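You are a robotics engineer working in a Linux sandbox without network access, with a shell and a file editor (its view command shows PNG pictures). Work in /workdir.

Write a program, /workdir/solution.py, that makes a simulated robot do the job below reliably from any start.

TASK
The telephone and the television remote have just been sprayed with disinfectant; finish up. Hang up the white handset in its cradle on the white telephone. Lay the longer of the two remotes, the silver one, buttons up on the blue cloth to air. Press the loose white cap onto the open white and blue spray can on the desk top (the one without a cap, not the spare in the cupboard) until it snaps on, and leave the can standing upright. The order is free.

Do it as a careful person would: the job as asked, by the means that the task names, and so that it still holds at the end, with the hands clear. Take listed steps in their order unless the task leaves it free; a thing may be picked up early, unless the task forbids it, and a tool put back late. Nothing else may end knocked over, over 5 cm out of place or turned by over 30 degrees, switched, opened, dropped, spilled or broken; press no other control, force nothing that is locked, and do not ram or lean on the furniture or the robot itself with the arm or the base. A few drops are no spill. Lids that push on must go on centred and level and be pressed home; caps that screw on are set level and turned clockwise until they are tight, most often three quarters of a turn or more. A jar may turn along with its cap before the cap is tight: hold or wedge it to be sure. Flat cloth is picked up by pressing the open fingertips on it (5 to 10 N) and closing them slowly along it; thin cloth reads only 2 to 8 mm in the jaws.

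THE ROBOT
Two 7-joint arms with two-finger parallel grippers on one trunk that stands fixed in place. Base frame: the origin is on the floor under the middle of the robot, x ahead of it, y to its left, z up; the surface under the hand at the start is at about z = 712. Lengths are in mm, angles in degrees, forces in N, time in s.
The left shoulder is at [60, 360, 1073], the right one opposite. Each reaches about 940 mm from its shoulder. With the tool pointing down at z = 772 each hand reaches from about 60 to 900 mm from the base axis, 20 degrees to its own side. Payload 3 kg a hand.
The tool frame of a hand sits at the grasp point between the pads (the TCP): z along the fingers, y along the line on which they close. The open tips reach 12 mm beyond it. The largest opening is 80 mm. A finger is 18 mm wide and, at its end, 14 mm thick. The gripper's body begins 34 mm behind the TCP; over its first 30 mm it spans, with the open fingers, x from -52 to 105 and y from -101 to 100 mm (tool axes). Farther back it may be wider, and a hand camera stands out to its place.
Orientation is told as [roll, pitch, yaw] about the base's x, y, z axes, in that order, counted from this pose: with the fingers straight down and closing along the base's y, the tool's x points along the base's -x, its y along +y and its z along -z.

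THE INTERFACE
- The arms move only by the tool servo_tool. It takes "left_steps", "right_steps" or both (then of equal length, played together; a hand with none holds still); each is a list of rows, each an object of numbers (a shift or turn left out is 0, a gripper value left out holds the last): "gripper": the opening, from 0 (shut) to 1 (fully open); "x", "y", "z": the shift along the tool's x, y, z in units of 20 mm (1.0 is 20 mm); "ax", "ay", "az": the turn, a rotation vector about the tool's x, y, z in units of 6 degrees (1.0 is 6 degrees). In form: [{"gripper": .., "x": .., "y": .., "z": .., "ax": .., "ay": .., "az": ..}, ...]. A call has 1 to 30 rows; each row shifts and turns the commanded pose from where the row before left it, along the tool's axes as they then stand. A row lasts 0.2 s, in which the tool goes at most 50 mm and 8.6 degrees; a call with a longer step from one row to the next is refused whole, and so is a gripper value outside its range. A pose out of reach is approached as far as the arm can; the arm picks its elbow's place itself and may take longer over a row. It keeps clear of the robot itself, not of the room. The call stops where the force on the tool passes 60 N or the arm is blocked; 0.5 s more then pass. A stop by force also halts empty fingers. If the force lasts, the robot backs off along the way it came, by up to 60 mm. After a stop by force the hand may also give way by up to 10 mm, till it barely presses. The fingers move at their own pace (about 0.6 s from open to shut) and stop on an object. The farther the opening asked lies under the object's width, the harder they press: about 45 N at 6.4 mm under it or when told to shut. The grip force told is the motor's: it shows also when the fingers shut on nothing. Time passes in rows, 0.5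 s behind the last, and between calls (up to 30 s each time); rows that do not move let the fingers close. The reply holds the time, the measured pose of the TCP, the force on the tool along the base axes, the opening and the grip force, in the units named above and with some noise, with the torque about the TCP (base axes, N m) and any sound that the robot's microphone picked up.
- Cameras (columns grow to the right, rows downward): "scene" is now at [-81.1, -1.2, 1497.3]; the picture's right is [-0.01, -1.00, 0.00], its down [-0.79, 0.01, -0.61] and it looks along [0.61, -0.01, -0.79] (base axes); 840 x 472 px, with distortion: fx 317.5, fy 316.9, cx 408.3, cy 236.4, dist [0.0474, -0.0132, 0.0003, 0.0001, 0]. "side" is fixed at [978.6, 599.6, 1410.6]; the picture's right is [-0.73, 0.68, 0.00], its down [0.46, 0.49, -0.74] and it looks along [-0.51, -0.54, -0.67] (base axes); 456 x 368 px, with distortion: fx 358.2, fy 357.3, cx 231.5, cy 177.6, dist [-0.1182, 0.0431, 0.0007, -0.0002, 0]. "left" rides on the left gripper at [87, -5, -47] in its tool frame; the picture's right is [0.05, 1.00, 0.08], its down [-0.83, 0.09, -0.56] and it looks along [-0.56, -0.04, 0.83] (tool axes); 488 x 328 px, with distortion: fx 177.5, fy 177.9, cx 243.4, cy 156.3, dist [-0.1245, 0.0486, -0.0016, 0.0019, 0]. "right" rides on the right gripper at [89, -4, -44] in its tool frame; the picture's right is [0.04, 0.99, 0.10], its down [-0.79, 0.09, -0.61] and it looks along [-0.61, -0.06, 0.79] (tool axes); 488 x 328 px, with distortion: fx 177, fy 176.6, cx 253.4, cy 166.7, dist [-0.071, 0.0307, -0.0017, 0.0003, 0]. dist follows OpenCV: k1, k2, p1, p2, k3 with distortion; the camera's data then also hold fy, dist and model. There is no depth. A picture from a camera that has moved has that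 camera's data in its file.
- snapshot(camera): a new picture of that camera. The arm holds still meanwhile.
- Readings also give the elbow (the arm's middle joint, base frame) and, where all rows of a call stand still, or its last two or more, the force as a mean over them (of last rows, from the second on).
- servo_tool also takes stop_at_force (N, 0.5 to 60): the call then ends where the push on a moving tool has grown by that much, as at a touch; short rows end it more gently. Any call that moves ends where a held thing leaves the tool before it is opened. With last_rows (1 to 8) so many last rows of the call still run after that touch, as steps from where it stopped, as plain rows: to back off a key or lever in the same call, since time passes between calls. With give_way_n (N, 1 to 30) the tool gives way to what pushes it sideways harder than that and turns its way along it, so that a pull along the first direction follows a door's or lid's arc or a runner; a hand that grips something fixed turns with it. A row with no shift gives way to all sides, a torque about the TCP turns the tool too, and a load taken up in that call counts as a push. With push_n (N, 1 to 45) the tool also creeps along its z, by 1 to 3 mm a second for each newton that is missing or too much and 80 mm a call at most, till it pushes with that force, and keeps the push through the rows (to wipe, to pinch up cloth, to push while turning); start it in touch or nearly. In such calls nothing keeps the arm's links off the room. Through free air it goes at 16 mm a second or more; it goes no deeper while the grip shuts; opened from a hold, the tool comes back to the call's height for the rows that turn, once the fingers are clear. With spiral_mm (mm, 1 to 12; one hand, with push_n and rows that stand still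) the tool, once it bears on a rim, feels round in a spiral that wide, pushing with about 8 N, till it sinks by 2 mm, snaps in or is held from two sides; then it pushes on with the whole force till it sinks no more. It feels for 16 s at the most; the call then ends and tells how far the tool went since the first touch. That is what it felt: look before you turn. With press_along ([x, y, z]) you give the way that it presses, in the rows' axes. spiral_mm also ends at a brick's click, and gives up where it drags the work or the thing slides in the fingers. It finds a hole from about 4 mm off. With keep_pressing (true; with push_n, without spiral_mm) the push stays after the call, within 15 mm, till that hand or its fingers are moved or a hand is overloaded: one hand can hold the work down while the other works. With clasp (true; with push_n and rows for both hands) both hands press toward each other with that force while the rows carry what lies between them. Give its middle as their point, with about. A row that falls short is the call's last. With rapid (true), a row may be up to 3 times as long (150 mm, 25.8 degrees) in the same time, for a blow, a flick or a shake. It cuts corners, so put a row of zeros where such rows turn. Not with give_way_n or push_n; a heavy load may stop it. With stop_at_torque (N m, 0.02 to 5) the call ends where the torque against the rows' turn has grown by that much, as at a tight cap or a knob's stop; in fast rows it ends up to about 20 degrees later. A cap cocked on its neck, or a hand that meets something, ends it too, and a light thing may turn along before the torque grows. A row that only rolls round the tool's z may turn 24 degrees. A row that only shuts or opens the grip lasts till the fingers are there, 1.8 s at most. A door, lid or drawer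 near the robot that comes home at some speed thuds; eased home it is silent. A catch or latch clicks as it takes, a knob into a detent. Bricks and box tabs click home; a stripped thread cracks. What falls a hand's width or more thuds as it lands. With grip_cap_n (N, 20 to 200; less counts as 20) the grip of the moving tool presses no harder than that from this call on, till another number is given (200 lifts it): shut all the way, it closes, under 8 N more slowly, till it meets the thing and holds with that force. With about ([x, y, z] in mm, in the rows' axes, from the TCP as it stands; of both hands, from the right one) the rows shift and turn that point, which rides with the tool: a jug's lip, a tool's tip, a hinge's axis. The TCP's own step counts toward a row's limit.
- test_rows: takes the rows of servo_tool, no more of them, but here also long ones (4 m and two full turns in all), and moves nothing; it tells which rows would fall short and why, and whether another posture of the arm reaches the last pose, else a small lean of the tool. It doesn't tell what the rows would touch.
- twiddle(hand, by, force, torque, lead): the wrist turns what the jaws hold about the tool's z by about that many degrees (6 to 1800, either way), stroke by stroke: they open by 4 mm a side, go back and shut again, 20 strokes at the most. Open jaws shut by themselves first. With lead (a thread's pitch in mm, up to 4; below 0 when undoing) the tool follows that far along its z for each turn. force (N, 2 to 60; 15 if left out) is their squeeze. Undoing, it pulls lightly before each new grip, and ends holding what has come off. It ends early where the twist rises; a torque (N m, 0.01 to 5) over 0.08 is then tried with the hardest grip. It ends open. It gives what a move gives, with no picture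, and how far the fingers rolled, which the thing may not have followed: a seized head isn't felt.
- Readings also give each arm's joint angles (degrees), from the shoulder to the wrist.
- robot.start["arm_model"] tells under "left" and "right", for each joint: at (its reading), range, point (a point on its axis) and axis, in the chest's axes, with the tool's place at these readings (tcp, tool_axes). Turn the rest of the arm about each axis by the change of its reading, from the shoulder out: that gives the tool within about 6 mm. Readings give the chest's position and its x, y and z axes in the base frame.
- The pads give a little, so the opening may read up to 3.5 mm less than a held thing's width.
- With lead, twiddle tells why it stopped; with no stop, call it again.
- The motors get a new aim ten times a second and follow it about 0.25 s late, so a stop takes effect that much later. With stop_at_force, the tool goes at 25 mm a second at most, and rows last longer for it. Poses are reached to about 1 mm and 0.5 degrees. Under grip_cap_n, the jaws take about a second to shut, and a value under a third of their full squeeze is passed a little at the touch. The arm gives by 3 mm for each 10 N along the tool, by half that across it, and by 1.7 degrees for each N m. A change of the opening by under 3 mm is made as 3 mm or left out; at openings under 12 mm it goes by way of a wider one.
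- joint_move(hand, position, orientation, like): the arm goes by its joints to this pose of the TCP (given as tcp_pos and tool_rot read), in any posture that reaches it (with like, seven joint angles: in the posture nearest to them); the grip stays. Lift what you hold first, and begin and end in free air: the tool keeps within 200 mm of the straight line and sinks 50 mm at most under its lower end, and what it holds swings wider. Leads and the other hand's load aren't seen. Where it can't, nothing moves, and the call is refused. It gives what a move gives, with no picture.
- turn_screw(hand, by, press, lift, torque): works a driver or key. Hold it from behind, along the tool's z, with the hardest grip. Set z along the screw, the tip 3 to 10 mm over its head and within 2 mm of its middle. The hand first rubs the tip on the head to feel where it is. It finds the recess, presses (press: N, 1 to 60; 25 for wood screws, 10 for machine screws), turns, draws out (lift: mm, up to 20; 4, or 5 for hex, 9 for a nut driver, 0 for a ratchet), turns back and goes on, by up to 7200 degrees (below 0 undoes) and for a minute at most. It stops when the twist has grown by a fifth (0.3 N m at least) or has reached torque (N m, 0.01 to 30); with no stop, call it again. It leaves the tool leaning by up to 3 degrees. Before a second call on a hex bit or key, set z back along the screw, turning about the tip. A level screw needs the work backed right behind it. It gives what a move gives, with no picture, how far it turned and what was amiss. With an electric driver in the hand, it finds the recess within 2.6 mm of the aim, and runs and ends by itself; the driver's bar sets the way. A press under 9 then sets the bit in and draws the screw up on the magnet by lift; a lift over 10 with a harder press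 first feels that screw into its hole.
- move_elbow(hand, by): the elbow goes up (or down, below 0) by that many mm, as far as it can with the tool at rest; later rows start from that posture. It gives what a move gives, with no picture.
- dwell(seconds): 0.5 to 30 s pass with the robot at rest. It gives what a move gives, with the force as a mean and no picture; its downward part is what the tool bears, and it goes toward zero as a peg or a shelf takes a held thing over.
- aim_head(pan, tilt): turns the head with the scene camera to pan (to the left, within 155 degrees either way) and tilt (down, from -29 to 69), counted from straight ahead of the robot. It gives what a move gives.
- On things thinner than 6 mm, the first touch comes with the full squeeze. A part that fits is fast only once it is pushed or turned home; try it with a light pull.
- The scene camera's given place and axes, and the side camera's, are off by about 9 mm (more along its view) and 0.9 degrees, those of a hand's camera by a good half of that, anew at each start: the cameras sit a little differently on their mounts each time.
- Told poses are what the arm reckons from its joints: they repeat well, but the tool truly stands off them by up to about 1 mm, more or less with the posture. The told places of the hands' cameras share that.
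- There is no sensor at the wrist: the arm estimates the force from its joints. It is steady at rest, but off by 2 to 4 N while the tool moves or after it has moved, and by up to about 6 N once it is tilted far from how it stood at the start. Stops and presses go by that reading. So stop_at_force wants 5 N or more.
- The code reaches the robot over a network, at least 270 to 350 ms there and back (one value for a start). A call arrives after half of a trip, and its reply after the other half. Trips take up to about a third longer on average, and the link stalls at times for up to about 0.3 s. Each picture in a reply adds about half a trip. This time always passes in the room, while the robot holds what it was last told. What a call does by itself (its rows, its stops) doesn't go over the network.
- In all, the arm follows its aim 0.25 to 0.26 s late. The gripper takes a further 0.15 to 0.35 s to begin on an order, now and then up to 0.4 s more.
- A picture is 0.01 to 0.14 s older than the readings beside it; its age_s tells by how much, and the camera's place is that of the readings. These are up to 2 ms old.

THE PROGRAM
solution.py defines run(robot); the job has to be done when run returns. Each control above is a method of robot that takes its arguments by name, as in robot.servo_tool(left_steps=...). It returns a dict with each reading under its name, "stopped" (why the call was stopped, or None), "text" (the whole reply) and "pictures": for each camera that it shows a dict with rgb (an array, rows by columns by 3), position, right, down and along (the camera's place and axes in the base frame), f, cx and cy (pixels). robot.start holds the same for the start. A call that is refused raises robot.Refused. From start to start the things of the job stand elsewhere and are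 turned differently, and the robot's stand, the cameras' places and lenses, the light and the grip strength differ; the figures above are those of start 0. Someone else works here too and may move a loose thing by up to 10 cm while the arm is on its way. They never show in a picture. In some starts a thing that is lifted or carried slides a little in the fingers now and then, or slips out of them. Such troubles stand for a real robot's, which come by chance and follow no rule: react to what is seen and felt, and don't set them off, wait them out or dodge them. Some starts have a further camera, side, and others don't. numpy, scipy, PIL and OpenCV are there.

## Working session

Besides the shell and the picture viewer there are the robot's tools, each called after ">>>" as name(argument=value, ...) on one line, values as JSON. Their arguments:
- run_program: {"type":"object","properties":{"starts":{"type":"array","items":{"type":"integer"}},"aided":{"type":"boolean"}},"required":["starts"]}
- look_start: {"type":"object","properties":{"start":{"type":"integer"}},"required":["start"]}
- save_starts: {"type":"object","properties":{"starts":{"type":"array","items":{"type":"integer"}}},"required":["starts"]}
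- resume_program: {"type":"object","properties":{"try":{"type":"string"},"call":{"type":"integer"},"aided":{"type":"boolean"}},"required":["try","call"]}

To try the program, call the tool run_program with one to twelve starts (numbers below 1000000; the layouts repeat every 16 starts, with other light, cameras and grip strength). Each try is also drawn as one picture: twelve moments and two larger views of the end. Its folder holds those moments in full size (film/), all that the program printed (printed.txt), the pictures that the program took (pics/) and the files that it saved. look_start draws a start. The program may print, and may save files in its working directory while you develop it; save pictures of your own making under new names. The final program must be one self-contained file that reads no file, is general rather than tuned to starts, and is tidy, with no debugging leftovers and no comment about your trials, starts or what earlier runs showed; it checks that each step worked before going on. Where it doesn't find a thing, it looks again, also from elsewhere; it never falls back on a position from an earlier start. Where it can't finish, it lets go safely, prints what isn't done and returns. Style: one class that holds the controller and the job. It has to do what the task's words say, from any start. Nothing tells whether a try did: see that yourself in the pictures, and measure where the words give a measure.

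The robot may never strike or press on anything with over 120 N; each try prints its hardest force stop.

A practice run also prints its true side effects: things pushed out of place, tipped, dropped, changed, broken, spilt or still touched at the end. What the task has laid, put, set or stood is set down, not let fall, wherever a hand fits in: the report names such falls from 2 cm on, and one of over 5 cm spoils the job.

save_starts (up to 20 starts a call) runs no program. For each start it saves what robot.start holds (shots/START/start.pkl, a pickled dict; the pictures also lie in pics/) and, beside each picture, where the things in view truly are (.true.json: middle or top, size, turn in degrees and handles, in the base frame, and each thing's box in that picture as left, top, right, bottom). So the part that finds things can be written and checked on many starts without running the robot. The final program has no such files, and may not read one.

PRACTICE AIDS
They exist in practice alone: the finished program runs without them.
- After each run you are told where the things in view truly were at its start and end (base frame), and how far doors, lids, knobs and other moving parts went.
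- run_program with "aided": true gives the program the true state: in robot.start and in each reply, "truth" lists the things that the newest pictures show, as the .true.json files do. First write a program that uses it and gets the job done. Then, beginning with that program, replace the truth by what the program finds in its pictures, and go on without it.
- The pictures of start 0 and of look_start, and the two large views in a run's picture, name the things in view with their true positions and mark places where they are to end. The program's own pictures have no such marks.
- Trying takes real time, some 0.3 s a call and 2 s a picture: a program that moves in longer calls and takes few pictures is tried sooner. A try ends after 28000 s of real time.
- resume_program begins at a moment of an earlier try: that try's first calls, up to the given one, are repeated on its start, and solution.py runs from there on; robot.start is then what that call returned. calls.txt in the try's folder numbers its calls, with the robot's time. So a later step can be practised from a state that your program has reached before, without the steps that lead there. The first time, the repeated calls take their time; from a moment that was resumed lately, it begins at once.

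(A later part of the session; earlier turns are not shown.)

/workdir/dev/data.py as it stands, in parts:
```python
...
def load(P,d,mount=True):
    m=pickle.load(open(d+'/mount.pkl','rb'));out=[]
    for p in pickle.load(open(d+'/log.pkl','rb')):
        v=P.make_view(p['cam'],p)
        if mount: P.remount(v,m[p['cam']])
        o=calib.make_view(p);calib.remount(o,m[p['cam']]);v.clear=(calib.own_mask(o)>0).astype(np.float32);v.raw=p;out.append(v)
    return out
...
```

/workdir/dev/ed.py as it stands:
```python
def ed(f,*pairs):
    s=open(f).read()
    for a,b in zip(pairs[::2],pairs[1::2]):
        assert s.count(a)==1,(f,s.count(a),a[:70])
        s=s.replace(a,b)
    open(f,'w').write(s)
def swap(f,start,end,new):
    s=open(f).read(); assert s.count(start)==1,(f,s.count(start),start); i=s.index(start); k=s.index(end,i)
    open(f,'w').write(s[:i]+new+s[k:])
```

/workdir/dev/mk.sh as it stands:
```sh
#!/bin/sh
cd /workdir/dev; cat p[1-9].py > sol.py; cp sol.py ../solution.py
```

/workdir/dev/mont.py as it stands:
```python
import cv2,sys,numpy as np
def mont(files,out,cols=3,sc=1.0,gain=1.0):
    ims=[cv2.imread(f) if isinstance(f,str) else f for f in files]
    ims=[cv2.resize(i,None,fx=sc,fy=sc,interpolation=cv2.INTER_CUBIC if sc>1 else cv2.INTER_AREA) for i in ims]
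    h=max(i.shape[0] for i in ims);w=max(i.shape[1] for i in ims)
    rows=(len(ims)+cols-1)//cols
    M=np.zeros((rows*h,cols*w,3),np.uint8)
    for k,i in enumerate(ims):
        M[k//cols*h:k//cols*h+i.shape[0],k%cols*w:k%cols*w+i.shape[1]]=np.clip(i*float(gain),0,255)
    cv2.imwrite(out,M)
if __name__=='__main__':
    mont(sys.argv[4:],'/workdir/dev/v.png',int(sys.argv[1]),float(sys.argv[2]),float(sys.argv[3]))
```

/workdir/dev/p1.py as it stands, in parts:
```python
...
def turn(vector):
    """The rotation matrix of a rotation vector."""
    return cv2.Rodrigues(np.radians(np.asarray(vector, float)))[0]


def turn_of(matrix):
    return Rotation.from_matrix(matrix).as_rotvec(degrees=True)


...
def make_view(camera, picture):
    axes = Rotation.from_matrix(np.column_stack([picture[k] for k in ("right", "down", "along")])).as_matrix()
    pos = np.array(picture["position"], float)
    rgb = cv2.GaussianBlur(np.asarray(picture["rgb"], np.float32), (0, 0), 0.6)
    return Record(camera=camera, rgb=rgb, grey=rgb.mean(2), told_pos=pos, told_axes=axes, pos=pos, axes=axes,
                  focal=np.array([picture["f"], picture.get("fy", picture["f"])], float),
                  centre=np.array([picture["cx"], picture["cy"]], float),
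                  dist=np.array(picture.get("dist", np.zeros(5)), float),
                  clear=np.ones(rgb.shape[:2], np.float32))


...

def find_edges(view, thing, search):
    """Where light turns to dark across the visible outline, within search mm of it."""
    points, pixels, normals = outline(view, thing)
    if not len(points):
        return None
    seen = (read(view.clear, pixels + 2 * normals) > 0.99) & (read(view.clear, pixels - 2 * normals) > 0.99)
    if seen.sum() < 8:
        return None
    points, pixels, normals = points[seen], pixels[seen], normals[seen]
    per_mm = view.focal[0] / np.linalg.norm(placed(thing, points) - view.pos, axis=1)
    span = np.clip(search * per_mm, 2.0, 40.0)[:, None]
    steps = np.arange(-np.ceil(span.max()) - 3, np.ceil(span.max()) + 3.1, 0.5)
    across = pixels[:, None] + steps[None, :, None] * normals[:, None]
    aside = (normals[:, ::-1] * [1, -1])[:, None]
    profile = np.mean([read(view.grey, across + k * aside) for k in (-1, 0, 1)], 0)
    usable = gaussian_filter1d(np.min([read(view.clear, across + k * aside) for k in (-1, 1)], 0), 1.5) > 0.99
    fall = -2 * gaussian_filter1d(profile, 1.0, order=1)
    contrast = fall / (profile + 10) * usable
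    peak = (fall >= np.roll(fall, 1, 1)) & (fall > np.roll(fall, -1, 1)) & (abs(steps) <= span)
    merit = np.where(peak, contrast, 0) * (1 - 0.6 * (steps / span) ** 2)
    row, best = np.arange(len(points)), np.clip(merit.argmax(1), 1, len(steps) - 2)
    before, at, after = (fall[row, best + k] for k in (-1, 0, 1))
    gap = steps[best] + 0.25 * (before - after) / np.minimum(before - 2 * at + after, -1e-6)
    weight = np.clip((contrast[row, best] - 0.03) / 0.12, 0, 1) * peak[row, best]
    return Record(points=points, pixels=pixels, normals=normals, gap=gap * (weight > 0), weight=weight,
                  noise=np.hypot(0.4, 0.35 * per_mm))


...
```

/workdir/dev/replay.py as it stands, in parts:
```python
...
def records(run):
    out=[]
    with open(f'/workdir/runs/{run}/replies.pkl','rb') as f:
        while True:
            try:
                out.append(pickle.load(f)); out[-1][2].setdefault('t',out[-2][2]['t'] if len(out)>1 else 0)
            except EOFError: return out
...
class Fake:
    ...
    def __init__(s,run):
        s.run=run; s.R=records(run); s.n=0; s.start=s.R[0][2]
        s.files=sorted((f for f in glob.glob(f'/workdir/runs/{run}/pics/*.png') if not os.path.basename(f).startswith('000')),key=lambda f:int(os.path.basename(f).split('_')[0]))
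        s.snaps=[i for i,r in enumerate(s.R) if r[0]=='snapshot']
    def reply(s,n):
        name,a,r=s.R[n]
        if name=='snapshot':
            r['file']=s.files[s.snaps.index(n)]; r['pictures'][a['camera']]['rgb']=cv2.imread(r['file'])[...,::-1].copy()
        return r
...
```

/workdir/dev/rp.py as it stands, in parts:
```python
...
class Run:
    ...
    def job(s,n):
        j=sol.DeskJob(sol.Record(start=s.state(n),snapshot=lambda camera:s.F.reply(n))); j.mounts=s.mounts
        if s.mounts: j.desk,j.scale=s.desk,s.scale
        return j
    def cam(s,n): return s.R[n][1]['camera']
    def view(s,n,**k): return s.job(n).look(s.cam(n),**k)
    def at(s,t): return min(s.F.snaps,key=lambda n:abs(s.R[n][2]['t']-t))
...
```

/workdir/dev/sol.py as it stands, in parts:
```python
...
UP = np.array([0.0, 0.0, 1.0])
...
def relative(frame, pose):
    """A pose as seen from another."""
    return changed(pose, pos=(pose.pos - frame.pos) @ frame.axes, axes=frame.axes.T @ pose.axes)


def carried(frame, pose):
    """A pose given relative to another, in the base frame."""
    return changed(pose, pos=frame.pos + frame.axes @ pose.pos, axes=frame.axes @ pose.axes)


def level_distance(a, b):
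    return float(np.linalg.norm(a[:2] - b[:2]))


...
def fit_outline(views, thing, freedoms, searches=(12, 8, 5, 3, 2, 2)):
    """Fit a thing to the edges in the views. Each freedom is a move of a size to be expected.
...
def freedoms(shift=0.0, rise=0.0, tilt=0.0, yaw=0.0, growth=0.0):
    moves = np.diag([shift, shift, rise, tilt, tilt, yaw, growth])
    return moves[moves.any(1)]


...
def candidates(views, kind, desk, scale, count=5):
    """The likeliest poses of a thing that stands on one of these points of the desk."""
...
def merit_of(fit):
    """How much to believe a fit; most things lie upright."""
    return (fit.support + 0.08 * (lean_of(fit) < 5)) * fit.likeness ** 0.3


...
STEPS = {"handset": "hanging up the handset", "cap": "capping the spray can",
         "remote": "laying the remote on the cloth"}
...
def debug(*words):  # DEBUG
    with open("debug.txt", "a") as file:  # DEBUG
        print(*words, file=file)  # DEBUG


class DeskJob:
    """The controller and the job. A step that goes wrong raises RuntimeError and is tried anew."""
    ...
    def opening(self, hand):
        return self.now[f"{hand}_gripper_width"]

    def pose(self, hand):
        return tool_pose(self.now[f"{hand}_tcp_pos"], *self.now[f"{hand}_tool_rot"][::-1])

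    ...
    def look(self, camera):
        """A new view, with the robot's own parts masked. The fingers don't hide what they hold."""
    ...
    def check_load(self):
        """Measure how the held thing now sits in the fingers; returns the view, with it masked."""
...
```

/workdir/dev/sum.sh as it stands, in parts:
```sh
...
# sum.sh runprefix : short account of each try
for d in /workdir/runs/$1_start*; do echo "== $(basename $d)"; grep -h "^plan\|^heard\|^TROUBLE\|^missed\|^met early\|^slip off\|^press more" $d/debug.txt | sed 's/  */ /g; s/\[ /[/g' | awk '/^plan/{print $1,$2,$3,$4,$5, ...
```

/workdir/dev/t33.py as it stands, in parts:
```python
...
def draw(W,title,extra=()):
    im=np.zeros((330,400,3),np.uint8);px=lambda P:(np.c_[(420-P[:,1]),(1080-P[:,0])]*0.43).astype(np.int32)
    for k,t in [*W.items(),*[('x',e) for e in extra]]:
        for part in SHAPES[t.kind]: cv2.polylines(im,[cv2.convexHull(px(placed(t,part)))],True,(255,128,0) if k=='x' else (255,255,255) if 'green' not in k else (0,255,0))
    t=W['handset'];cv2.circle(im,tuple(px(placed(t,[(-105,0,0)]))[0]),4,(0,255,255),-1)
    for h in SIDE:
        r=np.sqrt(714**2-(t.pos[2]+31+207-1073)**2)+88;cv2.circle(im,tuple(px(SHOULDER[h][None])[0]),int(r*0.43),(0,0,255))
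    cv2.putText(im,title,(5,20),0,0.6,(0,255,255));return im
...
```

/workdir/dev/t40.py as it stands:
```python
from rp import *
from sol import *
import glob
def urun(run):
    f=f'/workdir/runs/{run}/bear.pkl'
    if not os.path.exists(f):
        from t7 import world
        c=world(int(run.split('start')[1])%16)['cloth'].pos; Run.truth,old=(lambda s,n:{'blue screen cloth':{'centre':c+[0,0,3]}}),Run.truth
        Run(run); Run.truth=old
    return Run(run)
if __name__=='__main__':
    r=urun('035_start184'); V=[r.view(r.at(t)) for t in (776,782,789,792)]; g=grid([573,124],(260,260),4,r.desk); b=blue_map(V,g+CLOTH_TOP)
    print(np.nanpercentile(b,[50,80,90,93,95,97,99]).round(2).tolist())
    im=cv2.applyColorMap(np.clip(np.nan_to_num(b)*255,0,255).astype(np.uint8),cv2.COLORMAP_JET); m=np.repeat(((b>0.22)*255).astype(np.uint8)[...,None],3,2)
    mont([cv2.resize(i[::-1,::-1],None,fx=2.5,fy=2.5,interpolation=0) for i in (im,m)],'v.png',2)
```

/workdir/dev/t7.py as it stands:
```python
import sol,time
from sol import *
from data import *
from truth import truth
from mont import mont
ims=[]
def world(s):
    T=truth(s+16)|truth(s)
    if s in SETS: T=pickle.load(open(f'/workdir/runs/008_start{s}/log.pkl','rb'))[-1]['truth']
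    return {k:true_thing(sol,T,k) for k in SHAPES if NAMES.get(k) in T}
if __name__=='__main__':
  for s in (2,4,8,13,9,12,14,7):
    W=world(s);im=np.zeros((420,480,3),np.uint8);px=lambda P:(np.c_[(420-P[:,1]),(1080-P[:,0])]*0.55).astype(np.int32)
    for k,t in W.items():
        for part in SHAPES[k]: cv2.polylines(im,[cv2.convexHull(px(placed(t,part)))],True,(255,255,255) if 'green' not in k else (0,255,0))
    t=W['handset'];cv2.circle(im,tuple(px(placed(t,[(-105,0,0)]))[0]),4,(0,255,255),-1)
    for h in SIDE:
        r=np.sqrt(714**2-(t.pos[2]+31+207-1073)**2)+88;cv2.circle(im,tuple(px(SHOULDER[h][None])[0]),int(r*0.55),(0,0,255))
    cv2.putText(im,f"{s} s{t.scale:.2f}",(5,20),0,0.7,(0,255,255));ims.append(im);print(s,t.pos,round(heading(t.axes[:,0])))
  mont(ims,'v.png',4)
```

```bash
cd /workdir; for s in 221 223 224; do echo "== $s"; grep -m1 -B7 -A5 TROUBLE runs/039_start$s/debug.txt | sed 's/  */ /g' | cut -c1-190; done; echo; awk '/^plan cap/,/^plan remote/' runs/039_start219/debug.txt | sed 's/  */ /g' | tail -16 | cut -c1-160
```

```text
== 221
follow 353.3 can [ 824.5 -186.7 796.6] [ 0.8 -2.2 -0. ] 1.4 lean 0.3 0.64 56
in place? 353.3 cap [ 0. -0.3 -0.3] 0.4 {'cap', 'handset'} None
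find remote [([485.2, -400.1, 795.9], 0, 0.56, 0.56), ([484.7, -398.8, 797.2], 5, 0.56, 0.56), ([484.7, -398.8, 797.2], 5, 0.56, 0.56)]
in place? 454.4 remote [ 1.7 -385.6 -5. ] 0.0 {'cap', 'handset'} True
plan remote - right set cost 0 at [ 0. 0. 17.] 51 [13. 0. 0.] [30. 0. 0.] to [487. -14. 801.] 30 0 cloth 343 464
follow 472.4 remote [ 484.4 -400.2 795.9] [-0.8 -0.1 0. ] 12.8 lean 0.0 0.41 108
follow 481.7 remote [ 483.8 -399.9 795.9] [-0.7 0.3 0. ] 12.6 lean 0.0 0.33 194
TROUBLE 481.7 the remote is no longer where it was
follow 515.1 remote [ 484. -400.1 796.5] [-0.4 0.1 0.6] 12.1 lean 0.8 0.56 325
find remote [([484.2, -399.3, 796.9], 3, 0.55, 0.51), ([484.2, -399.3, 796.9], 3, 0.55, 0.51), ([484.2, -399.3, 796.9], 3, 0.55, 0.51)]
in place? 546.1 remote [ -1.4 -387.6 -4.4] 0.8 {'cap', 'handset'} True
plan remote - right set cost 8 at [-33. 0. 17.] 51 [12. 0. 0.] [33. 0. 0.] to [486. -16. 801.] 33 0 cloth 311 429
follow 565.8 remote [ 483.8 -400. 796.5] [-0.3 0.1 0. ] 11.5 lean 0.8 0.59 97
== 223
follow 328.8 cap [692.2 -73.8 825.7] [ 0.1 -0.4 0.1] 0.2 lean 0.1 0.87 242
follow 328.8 can [691.9 -73.8 690.1] [ 0.1 -2.1 -0. ] 1.8 lean 0.2 0.75 51
in place? 328.8 cap [ 0.3 0. -0.1] 0.1 {'cap', 'handset'} None
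plan remote - left set cost 0 at [ 0. 0. 15.] 45 [8. 0. 4.] [-45. 0. 0.] to [403. 97. 694.] -45 0 cloth 617 379
follow 354.3 remote [ 359.5 -236.8 689.3] [-1.2 1. 0. ] 7.9 lean 4.0 0.73 119
follow 362.7 remote [ 359.6 -235.8 689.3] [0.2 1. 0. ] 6.7 lean 4.0 0.69 186
follow 367.6 remote [ 359.9 -235.9 689.3] [ 0.2 -0.1 0. ] 6.7 lean 4.0 0.68 229
TROUBLE 372.9 the left hand met something on its way
follow 410.8 remote [ 359.6 -237.7 690.4] [-0.3 -1.8 1. ] 7.7 lean 4.1 0.86 284
in place? 438.8 remote [ -41.2 -332.4 -3.2] 4.1 {'cap', 'handset'} True
plan remote - left set cost 8 at [-15. 0. 15.] 45 [-172. -1. -4.] [-210. 0. 0.] to [403. 97. 694.] -30 0 cloth 612 366
follow 467.6 remote [ 358.1 -236.9 690.4] [-1.5 0.8 0. ] 6.8 lean 4.1 0.48 114
follow 476.0 remote [ 358.2 -237.9 690.4] [ 0.1 -1. 0. ] 7.6 lean 4.1 0.41 171
== 224
follow 322.6 cap [636.5 -61.9 850.8] [-0.8 0.1 -0.3] -19.9 lean 0.2 0.7 220
follow 322.6 can [636.4 -62.2 712.2] [-0.2 -1.1 -0. ] -1.6 lean 0.2 0.74 44
in place? 322.6 cap [ 0.1 0.3 -0.5] 0.2 {'cap', 'handset'} None
plan remote - right set cost 0 at [ 0. 0. 15.] 47 [175. -1. -4.] [135. 0. 0.] to [381. 174. 715.] 135 0 cloth 278 552
follow 354.9 remote [ 349. -191. 712.2] [0.2 1.3 0. ] 174.7 lean 4.3 0.63 93
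follow 363.3 remote [ 349.1 -191.7 712.2] [ 0.1 -0.7 0. ] 174.4 lean 4.3 0.44 149
follow 368.2 remote [ 348.6 -192.3 712.2] [-0.5 -0.6 0. ] 175.2 lean 4.3 0.51 197
TROUBLE 373.4 the right hand met something on its way
follow 413.9 remote [ 348. -192.1 712.7] [-0.6 0.2 0.5] 175.3 lean 4.3 0.87 278
in place? 441.5 remote [ -31.5 -366.3 -2.7] 4.3 {'cap', 'handset'} True
plan remote - left set cost 7 at [15. 0. 15.] 47 [-5. 1. 4.] [-45. 0. 0.] to [381. 174. 715.] 135 0 cloth 559 301
follow 470.5 remote [ 348.1 -191.5 712.7] [0.1 0.5 0. ] 174.8 lean 4.3 0.96 100
follow 478.9 remote [ 348.9 -191.4 712.7] [0.8 0.1 0. ] 174.5 lean 4.3 0.53 162

follow 275.6 cap [392.7 -67.9 718.5] [ 0.7 -0.4 0. ] -2.3 lean 0.0 1.0 68
follow 280.5 cap [393. -67.7 718.5] [0.3 0.2 0. ] -2.2 lean 0.0 1.0 99
take cap 55.5 54.7 29.7 [-0.5 -0.2 0.2]
carry 304.6 241 [-1.7, -2.6, -0.7]
load 304.6 [-1.7 0.4 0.2] [ 0. -4. 0.1] 0.75 0.7
load 307.8 [-0.3 0.3 0.3] [ 0. -1. 0.1] 0.75 0.71
follow 307.8 dome [ 788.4 -194.3 718.6] [ 2.4 -1.4 0. ] 2.9 lean 0.0 0.87 31
load 312.0 [-0.1 -0.1 -0.1] [0. 0.1 0. ] 0.81 0.78
heard 320.9 snap
touch 320.9 cap True [ 1.7 -0.5 -0.1] [-1.6, -1.9, -0.2]
put 322.4 cap [ 1.5 -0.2 0.1] [-3.0, -1.6, 7.6]
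eased [ 789.3 -195. 887.7] [-2.1, -1.1, 4.7]
follow 358.9 cap [ 781.1 -187.6 861.1] [-8.5 6.7 0.3] -20.2 lean 0.9 0.82 195
follow 358.9 can [ 781.8 -188.2 718.4] [-6.7 6.1 -0.3] 2.9 lean 1.4 0.71 44
in place? 358.9 cap [-0.7 0.5 0.7] 0.9 {'handset', 'cap'} None
plan remote - left set cost 0 at [ 0. 0. 15.] 48 [-105. 0. 0.] [-140. 0. 0.] to [457. 65. 723.] 40 0 cloth 671 426
```

```bash
cd /workdir/dev; python - <<'E'
from replay import *
from mont import mont
for run,h,a,b in (('039_start223','left',367,374),('039_start224','right',367,375),('039_start219','right',322,336)):
  R=records(run)
  for n,(name,ar,r) in enumerate(R):
    if a<r['t']<b and name!='snapshot':
        print(run[-3:],n,name,r['t'],r.get('stopped'),r.get(h+'_tcp_pos'),r.get(h+'_tool_rot'),r.get(h+'_force'),r.get(h+'_ft_torque'),r.get(h+'_gripper_width'))
ims=[]
for run,t in (('039_start223',367.6),('039_start224',368.2),('039_start221',481.7)):
    F=Fake(run); n=min(F.snaps,key=lambda n:abs(F.R[n][2]['t']-t)); ims.append(cv2.imread(F.reply(n)['file']))
mont(ims,'v.png',3,1.0,1.4)
E
grep "find remote\|bearings\|^plan cap" ../runs/039_start221/debug.txt ../runs/039_start219/debug.txt | cut -c1-200
```

```text
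223 173 dwell 367.6 None [360.6, -236.4, 738.4] [4.0, 0.5, 7.0] [-1.0, -1.3, -0.2] [0.26, -0.08, 0.1] 60.0
223 175 servo_tool 369.5 None [360.7, -237.2, 725.8] [4.1, 0.1, 6.5] [-1.4, -0.8, 0.0] [0.1, -0.28, 0.14] 60.0
223 176 dwell 370.9 None [360.8, -237.2, 726.0] [4.1, 0.1, 6.5] [-1.3, -0.8, -0.1] [0.11, -0.26, 0.14] 60.0
223 177 servo_tool 372.9 stopped in row 3 (left hand): the force on the tool changed by as much as was asked; the commanded pose now lies on the row's line, as far along as the tool got [359.3, -237.1, 704.5] [4.1, 0.6, 7.0] [-0.7, -1.1, 0.3] [0.06, -0.19, 0.1] 60.0
224 174 dwell 368.2 None [349.1, -193.2, 761.8] [-4.1, -0.9, 174.5] [0.5, 1.4, -0.3] [-0.17, 0.16, 0.13] 61.9
224 176 servo_tool 370.1 None [348.4, -193.1, 748.9] [-4.2, -1.0, 175.1] [0.6, 0.8, -0.9] [-0.04, 0.2, 0.09] 61.9
224 177 dwell 371.4 None [348.6, -193.4, 749.0] [-4.3, -1.1, 175.0] [1.2, 0.8, 0.6] [-0.07, 0.28, 0.11] 61.9
224 178 servo_tool 373.4 stopped in row 3 (right hand): the force on the tool changed by as much as was asked; the commanded pose now lies on the row's line, as far along as the tool got [347.9, -193.8, 727.7] [-4.3, -0.6, 175.0] [-2.2, -1.1, 4.8] [-0.23, 0.01, 0.11] 61.9
219 140 servo_tool 322.4 None [789.6, -195.1, 887.7] [0.2, 4.6, -39.7] [-3.0, -1.6, 7.6] [-0.01, -0.24, -0.15] 55.5
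219 141 servo_tool 323.8 None [789.3, -195.0, 887.7] [0.2, 4.7, -39.7] [-2.1, -1.1, 4.7] [-0.02, -0.34, -0.17] 55.5
219 142 servo_tool 325.3 None [788.7, -195.0, 885.7] [0.2, 4.7, -39.7] [-2.1, -1.7, 1.0] [0.18, -0.34, -0.02] 69.6
219 143 servo_tool 327.5 None [788.6, -194.8, 926.5] [0.2, 4.6, -39.7] [-0.3, 0.1, -0.8] [0.09, -0.06, -0.37] 69.6
219 144 dwell 328.8 None [788.6, -194.9, 926.1] [0.2, 4.7, -39.7] [-0.4, 0.1, -0.8] [0.1, -0.07, -0.37] 69.6
219 145 servo_tool 330.4 None [788.3, -195.1, 973.5] [0.2, 4.7, -39.7] [-0.7, -0.1, -1.7] [0.04, 0.08, -0.19] 69.6
219 146 dwell 331.7 None [788.4, -195.1, 973.5] [0.2, 4.7, -39.7] [-0.7, 0.0, -1.5] [0.03, 0.09, -0.2] 69.6
219 147 servo_tool 333.2 None [788.4, -195.1, 973.5] [0.2, 4.7, -39.7] [-0.7, -0.1, -1.5] [0.04, 0.08, -0.2] 79.9
../runs/039_start221/debug.txt:find remote [([820.4, -13.8, 807.0], 4, 0.45, 0.92), ([820.4, -13.8, 807.1], 4, 0.44, 0.92), ([820.4, -13.8, 807.0], 4, 0.44, 0.92)]
../runs/039_start221/debug.txt:bearings 795.9 1.102 {'green can': [553.0, -168.0, 796.0], 'can': [822.0, -184.0, 797.0], 'black can 0': [601.0, -664.0, 796.0]}
../runs/039_start221/debug.txt:plan cap - right set cost 12 at [-0.  0. 28.] 59 [-20. -12.   0.] [-40. -12.  -0.] to [ 822. -184.  950.] -20 0 can 312 676
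../runs/039_start221/debug.txt:find remote [([485.2, -400.1, 795.9], 0, 0.56, 0.56), ([484.7, -398.8, 797.2], 5, 0.56, 0.56), ([484.7, -398.8, 797.2], 5, 0.56, 0.56)]
../runs/039_start221/debug.txt:find remote [([484.2, -399.3, 796.9], 3, 0.55, 0.51), ([484.2, -399.3, 796.9], 3, 0.55, 0.51), ([484.2, -399.3, 796.9], 3, 0.55, 0.51)]
../runs/039_start219/debug.txt:find remote [([352.9, -326.6, 719.1], 2, 0.66, 0.67), ([352.7, -326.5, 719.0], 1, 0.66, 0.67), ([352.4, -326.5, 718.9], 0, 0.66, 0.67)]
../runs/039_start219/debug.txt:bearings 718.8 1.022 {'green can': [510.0, -90.0, 719.0], 'can': [786.0, -193.0, 719.0], 'black can 0': [458.0, -538.0, 719.0], 'black can 1': [470.0, -714.0, 719.0], 'b
../runs/039_start219/debug.txt:plan cap - right set cost 11 at [ 0.  0. 27.] 55 [-22.   0.   0.] [-40.   0.   0.] to [ 786. -193.  861.] -20 0 can 375 657
```

View /workdir/dev/v.png

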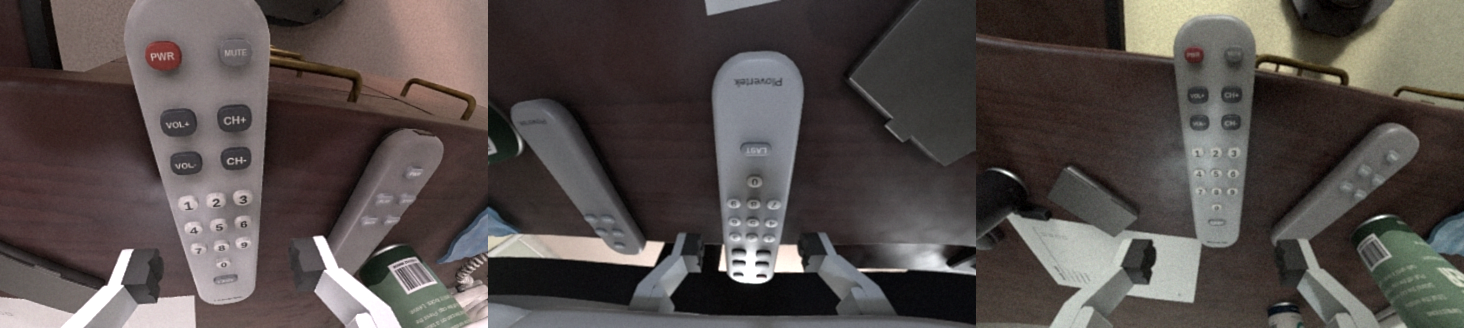

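```bash
cd /workdir/dev; sed -i '/^    ims=\[\]/,$d' t43.py; python t43.py; cat > t49.py <<'E'
from t40 import *
import warnings; warnings.simplefilter('ignore')
from multiprocessing import Pool
S=pickle.load(open('/tmp/surveys.pkl','rb')); kind=sys.argv[1]
def one(i):
    run,V,g,scale,W=S[i]
    G=candidates(V,kind,g,scale); F=[fit_outline(V,k,freedoms(shift=10,rise=0.7,yaw=5)) for k in G]
    T=[f for f in F if level_distance(f.pos,W[kind].pos)<15]; X=[f for f in F if level_distance(f.pos,W[kind].pos)>=15]
    t=max(T,key=merit_of) if T else None; x=max(X,key=merit_of)
    return run[9:],t and round(t.support,2),t and round(float(merit_of(t)),2),round(x.support,2),round(float(merit_of(x)),2),round(float(x.likeness),2)
with Pool(2) as p: R=p.map(one,range(len(S)))
print('weakest',sorted(R,key=lambda r:r[1] or 0)[:8]); print('closest',sorted(R,key=lambda r:(r[2] or 0)-r[4])[:6]); print('median',np.median([r[1] or 0 for r in R]),np.median([r[3] for r in R]))
E
python t49.py remote; python - <<'E'
from t40 import *
r=urun('039_start219'); ims=[]
for t in (304.6,307.8,312):
    n=r.at(t); j=r.job(n); hand=r.cam(n); tool=j.pose(hand)
    if t<305: held=relative(tool,Record(kind='cap',pos=tool.pos-UP*27,axes=np.eye(3),scale=r.scale))
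    j.load=Record(hand=hand,held=held,opening=80); v=j.look(hand); j.check_load()
    ims+=[draw(v,carried(tool,h),None,260,2) for h in (held,j.load.held)]
mont(ims,'v.png',6)
E
```

```text
49 ['handset', 'phone', 'remote', 'cap', 'can', 'green can', 'black can', 'cloth']
weakest [('221', 0.56, 0.54, 0.3, 0.36, 0.82), ('15', 0.57, 0.55, 0.36, 0.36, 0.5), ('184', 0.6, 0.59, 0.39, 0.38, 0.49), ('229', 0.61, 0.6, 0.21, 0.28, 0.83), ('223', 0.62, 0.61, 0.28, 0.29, 0.53), ('130', 0.63, 0.64, 0.27, 0.29, 0.56), ('5', 0.64, 0.63, 0.25, 0.32, 0.85), ('129', 0.65, 0.65, 0.2, 0.27, 0.87)]
closest [('221', 0.56, 0.54, 0.3, 0.36, 0.82), ('15', 0.57, 0.55, 0.36, 0.36, 0.5), ('184', 0.6, 0.59, 0.39, 0.38, 0.49), ('5', 0.64, 0.63, 0.25, 0.32, 0.85), ('219', 0.65, 0.65, 0.28, 0.34, 0.81), ('144', 0.69, 0.69, 0.35, 0.37, 0.56)]
median 0.74 0.29
```

View /workdir/dev/v.png

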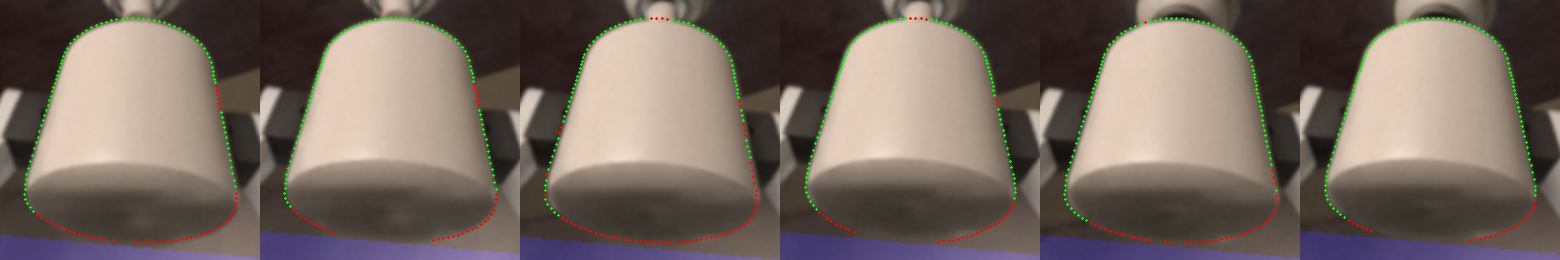

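```bash
cd /workdir/dev; cat > t50.py <<'E'
import glob,re,numpy as np
N={}
for f in sorted(glob.glob('/workdir/runs/0[1-9]*/debug.txt')):
    run=f.split('/')[-2]
    if int(run[:3])<15: continue
    kind=None
    for l in open(f):
        if l.startswith('plan'): kind=l.split()[1]
        if l.startswith('load'):
            a=re.findall(r'\[([^\]]*)\]',l); d,r=(np.array(x.split(),float) for x in a[:2]); s=l.split(']')[-1].split()
            if len(s)!=2: continue
            b,f0=map(float,s); N.setdefault(kind,[]).append(abs(r[1]))
            if np.linalg.norm([*d,*r])>(2.5 if kind=='cap' else 6) : print(f"{run[:3]}_{run[9:]} {kind} t{float(l.split()[1]):.0f} d{d[0]:.0f},{d[2]:.0f} p{r[1]:.0f} {b} {f0}",end='; ')
print(); print({k:(len(v),np.percentile(v,[50,90]).round(1).tolist()) for k,v in N.items()})
E
python t50.py
```

```text
015_12 handset t152 d-5,3 p-3 0.82 0.81; 015_9 cap t354 d-4,7 p1 0.94 0.8; 015_9 cap t358 d-4,6 p-0 0.92 0.81; 015_9 cap t610 d-5,7 p-1 0.94 0.79; 015_9 cap t615 d-2,2 p-1 0.75 0.74; 015_9 cap t778 d-5,6 p1 0.84 0.75; 015_9 cap t786 d-1,1 p-2 0.73 0.72; 015_9 cap t953 d-3,4 p0 0.94 0.82; 016_11 remote t392 d2,2 p5 0.55 0.46; 016_13 cap t266 d-1,0 p-2 0.69 0.67; 016_15 handset t151 d-12,4 p-7 0.72 0.71; 016_15 cap t257 d-3,5 p3 0.59 0.54; 016_15 cap t260 d3,-4 p-1 0.64 0.52; 020_129 handset t207 d-2,4 p-6 0.81 0.8; 020_129 remote t439 d-5,5 p-5 0.93 0.25; 020_130 remote t472 d7,1 p1 0.83 0.51; 020_134 remote t412 d-5,2 p3 0.69 0.66; 020_135 cap t362 d-1,-1 p-2 0.76 0.72; 020_138 cap t260 d2,-1 p4 0.72 0.68; 024_145 handset t815 d-1,6 p-7 0.8 0.43; 024_147 handset t431 d-3,-1 p6 0.34 0.31; 024_147 handset t854 d-1,6 p-3 0.56 0.55; 025_144 handset t674 d0,-1 p-7 0.84 0.84; 025_147 handset t264 d-2,3 p8 0.33 0.28; 025_147 handset t275 d-0,6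 p15 0.5 0.36; 025_147 handset t294 d-2,-5 p-9 0.69 0.66; 025_147 handset t387 d2,-1 p-10 0.72 0.71; 025_147 handset t635 d2,5 p4 0.72 0.71; 031_144 handset t778 d-15,4 p-12 0.9 0.44; 032_144 handset t268 d1,7 p8 0.81 0.73; 032_144 handset t319 d-5,1 p-3 0.89 0.89; 032_147 handset t272 d4,12 p-1 0.67 0.25; 032_147 handset t650 d-15,5 p-15 0.84 0.49; 035_168 remote t883 d7,0 p0 0.93 0.89; 035_184 handset t488 d-3,9 p8 0.68 0.66; 035_184 handset t510 d-5,-2 p-2 0.7 0.69; 035_184 remote t728 d5,6 p3 0.56 0.56; 036_168 handset t683 d-6,4 p0 0.98 0.98; 036_200 handset t355 d6,4 p4 0.75 0.72; 038_219 cap t306 d-2,0 p-3 0.74 0.7; 039_213 cap t270 d1,1 p4 0.65 0.62; 039_219 cap t305 d-2,0 p-4 0.75 0.7; 039_219 remote t422 d1,4 p4 0.8 0.78; 039_221 cap t296 d1,0 p3 0.54 0.51; 039_225 remote t401 d-4,5 p-4 0.54 0.4; 039_226 cap t391 d-0,1 p-2 0.99 0.99; 039_226 cap t572 d-2,-1 p1 0.51 0.48; 039_226 cap t580 d4,-0 p4 0.51 0.5; 039_226 remote t683 d5,4 p2 0.86 0.82; 039_230 handset t159 d5,2 p7 0.7 0.56; 039_230 handset t168 d-1,1 p-6 0.76 0.65; 
{'handset': (312, [0.2, 2.9]), 'cap': (183, [0.2, 1.5]), 'remote': (126, [0.1, 2.7]), None: (9, [0.2, 0.9])}
```

```bash
cd /workdir/dev; cat > t51.py <<'E'
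from t40 import *
import re
D=[]
for f in sorted(glob.glob('/workdir/runs/0[123]*/debug.txt')):
    run=f.split('/')[-2]
    if int(run[:3]) not in (15,16,20,35,36,38,39): continue
    try: r=urun(run)
    except Exception as e: print(run,e); continue
    seq=None
    for l in open(f):
        w=l.split()
        if l.startswith('follow'): last=l
        if l.startswith('take'):
            t=float(last.split()[1]); pos=np.array(re.findall(r'\[([^\]]*)\]',last)[0].split(),float); yaw,_,lean=last.split(']')[-1].split()[:3]
            seq=None
            if float(lean)>4: continue
            n=r.at(t); hand=r.cam(n)
            while not (r.R[n][0]=='servo_tool' and r.R[n][1].get(hand+'_steps')==[{'gripper':0}]): n+=1
            tool=r.job(n-1).pose(hand)
            seq=Record(run=run,kind=w[1],held=relative(tool,Record(kind=w[1],pos=pos,axes=turn(UP*float(yaw)),scale=r.scale)),shots=[]); D.append(seq)
        if l.startswith(('handed','TROUBLE','touch')): seq=None
        if l.startswith('load') and seq:
            n=r.at(float(w[1])); j=r.job(n); j.load=True
            seq.shots.append((float(w[1]),j.look(hand),j.pose(hand)))
pickle.dump([d for d in D if d.shots],open('/tmp/loads.pkl','wb')); print(len(D))
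E
python t51.py; cat > t52.py <<'E'
from t40 import *
from multiprocessing import Pool
D=pickle.load(open('/tmp/loads.pkl','rb'))
def one(i):
    d=D[i]; j=DeskJob(Record(start={'t':0})); j.load=Record(hand='left',held=d.held); out=[]
    for t,v,tool in d.shots:
        j.look=lambda h:v; j.pose=lambda h:tool; j.check_load(); h=j.load.held
        out.append([*(h.pos-d.held.pos)[[0,2]],turn_of(h.axes@d.held.axes.T)[1],getattr(h,'support',0)])
    return np.array(out)
with Pool(2) as p: R=p.map(one,range(len(D)))
pickle.dump(R,open(f'/tmp/loads_{sys.argv[1]}.pkl','wb'))
for k in STEPS:
    A=[r for r,d in zip(R,D) if d.kind==k]; J=np.concatenate([np.linalg.norm(np.diff(r[:,:3],axis=0),axis=1) for r in A]); E=np.array([r[-1] for r in A])
    print(k,len(A),'jumps',np.percentile(J,[50,80,90,95,100]).round(1).tolist(),'final |x|,|z|,|p| 50/90',np.percentile(abs(E[:,:3]),[50,90],axis=0).T.round(1).tolist(),'support',np.percentile(np.vstack(A)[:,3],[0,10,50]).round(2).tolist())
    print('   ',[(d.run[:3]+'_'+d.run[9:],r[-1,:3].round().astype(int).tolist()) for r,d in zip(R,D) if d.kind==k and np.linalg.norm(r[-1,:3])>(2.8 if k=='cap' else 5)])
E
python t52.py old
cp p1.py p1.v33; python - <<'E'
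from ed import *
ed('p1.py','''def find_edges(view, thing, search):
    """Where light turns to dark across the visible outline, within search mm of it."""''','''def find_edges(view, thing, search):
    """Where light turns to dark across the visible outline, within search mm of it.

    In the shade of a hand, a light thing may be darker than what lies behind it.
    """''',
'''    contrast = fall / (profile + 10) * usable
''','''    if view.shaded:
        fall = np.maximum(fall, -0.7 * fall)
    contrast = fall / (profile + 10) * usable
''','''                  clear=np.ones(rgb.shape[:2], np.float32))''','''                  clear=np.ones(rgb.shape[:2], np.float32), shaded=False)''')
E
cd ..; sh dev/mk.sh; cd dev; sed -i 's/j.look=lambda h:v;/v.shaded=True; j.look=lambda h:v;/' t52.py; python t52.py both
```

```text
145
handset 41 jumps [0.5, 0.8, 1.5, 3.5, 8.0] final |x|,|z|,|p| 50/90 [[0.5, 2.2], [1.1, 3.5], [0.4, 4.2]] support [0.5, 0.64, 0.75]
    [('015_12', [-3, 4, -3]), ('016_15', [-12, 3, -6]), ('016_8', [6, 5, 6]), ('020_129', [-2, 3, -11]), ('035_162', [2, 5, 2]), ('036_200', [7, 5, 5]), ('039_225', [-2, 3, -4])]
cap 47 jumps [0.4, 0.7, 1.4, 1.9, 6.8] final |x|,|z|,|p| 50/90 [[0.6, 1.8], [0.5, 1.2], [0.5, 3.7]] support [0.51, 0.64, 0.83]
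    [('016_11', [2, -2, 3]), ('016_15', [2, 0, 4]), ('016_3', [-2, 0, -4]), ('020_138', [2, -1, 4]), ('038_219', [-2, 0, -4]), ('039_213', [2, 0, 4]), ('039_219', [-3, 0, -5]), ('039_221', [1, 1, 3])]
remote 36 jumps [0.3, 1.0, 2.8, 3.5, 5.4] final |x|,|z|,|p| 50/90 [[1.5, 5.6], [1.1, 5.8], [1.3, 3.6]] support [0.53, 0.7, 0.86]
    [('015_14', [-6, -1, -1]), ('016_8', [-4, 2, 3]), ('020_129', [-7, 9, -4]), ('020_130', [7, 1, 1]), ('020_132', [5, -1, -1]), ('020_134', [-1, 5, 7]), ('020_135', [1, 5, 1]), ('020_140', [4, 9, 3]), ('035_184', [6, 6, 3]), ('035_184', [-5, 0, -2]), ('036_200', [-3, 2, 3]), ('038_219', [2, 4, 6]), ('039_219', [1, 4, 4]), ('039_225', [-6, 10, -3]), ('039_226', [-5, 4, 2])]
handset 41 jumps [0.5, 0.7, 1.2, 3.8, 8.6] final |x|,|z|,|p| 50/90 [[0.5, 2.1], [1.2, 3.5], [0.3, 4.2]] support [0.52, 0.66, 0.77]
    [('015_12', [-3, 4, -3]), ('016_15', [-12, 3, -6]), ('016_8', [6, 5, 7]), ('020_129', [-2, 3, -11]), ('035_162', [1, 5, 2]), ('036_200', [7, 4, 5]), ('039_225', [-2, 3, -4])]
cap 47 jumps [0.4, 0.8, 1.2, 1.4, 3.4] final |x|,|z|,|p| 50/90 [[0.4, 1.6], [0.5, 1.1], [0.6, 3.0]] support [0.55, 0.67, 0.86]
    [('016_3', [-2, 0, -5]), ('020_138', [1, -1, 3]), ('038_219', [-2, 0, -5]), ('039_213', [2, 0, 4]), ('039_219', [-2, 0, -4]), ('039_221', [1, 1, 3]), ('039_225', [-1, 0, -3]), ('039_228', [-2, 1, -2])]
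remote 36 jumps [0.3, 0.7, 1.7, 3.1, 11.5] final |x|,|z|,|p| 50/90 [[0.9, 6.1], [1.1, 5.7], [1.3, 3.9]] support [0.57, 0.72, 0.88]
    [('016_11', [11, 0, -1]), ('020_129', [-7, 9, -4]), ('020_130', [7, 1, 1]), ('020_132', [5, -1, -1]), ('020_134', [2, 5, 7]), ('020_135', [0, 5, 1]), ('020_140', [4, 9, 3]), ('035_184', [6, 6, 3]), ('036_200', [-4, 2, 3]), ('038_219', [2, 4, 6]), ('039_219', [1, 4, 4]), ('039_225', [22, 10, -4])]
```

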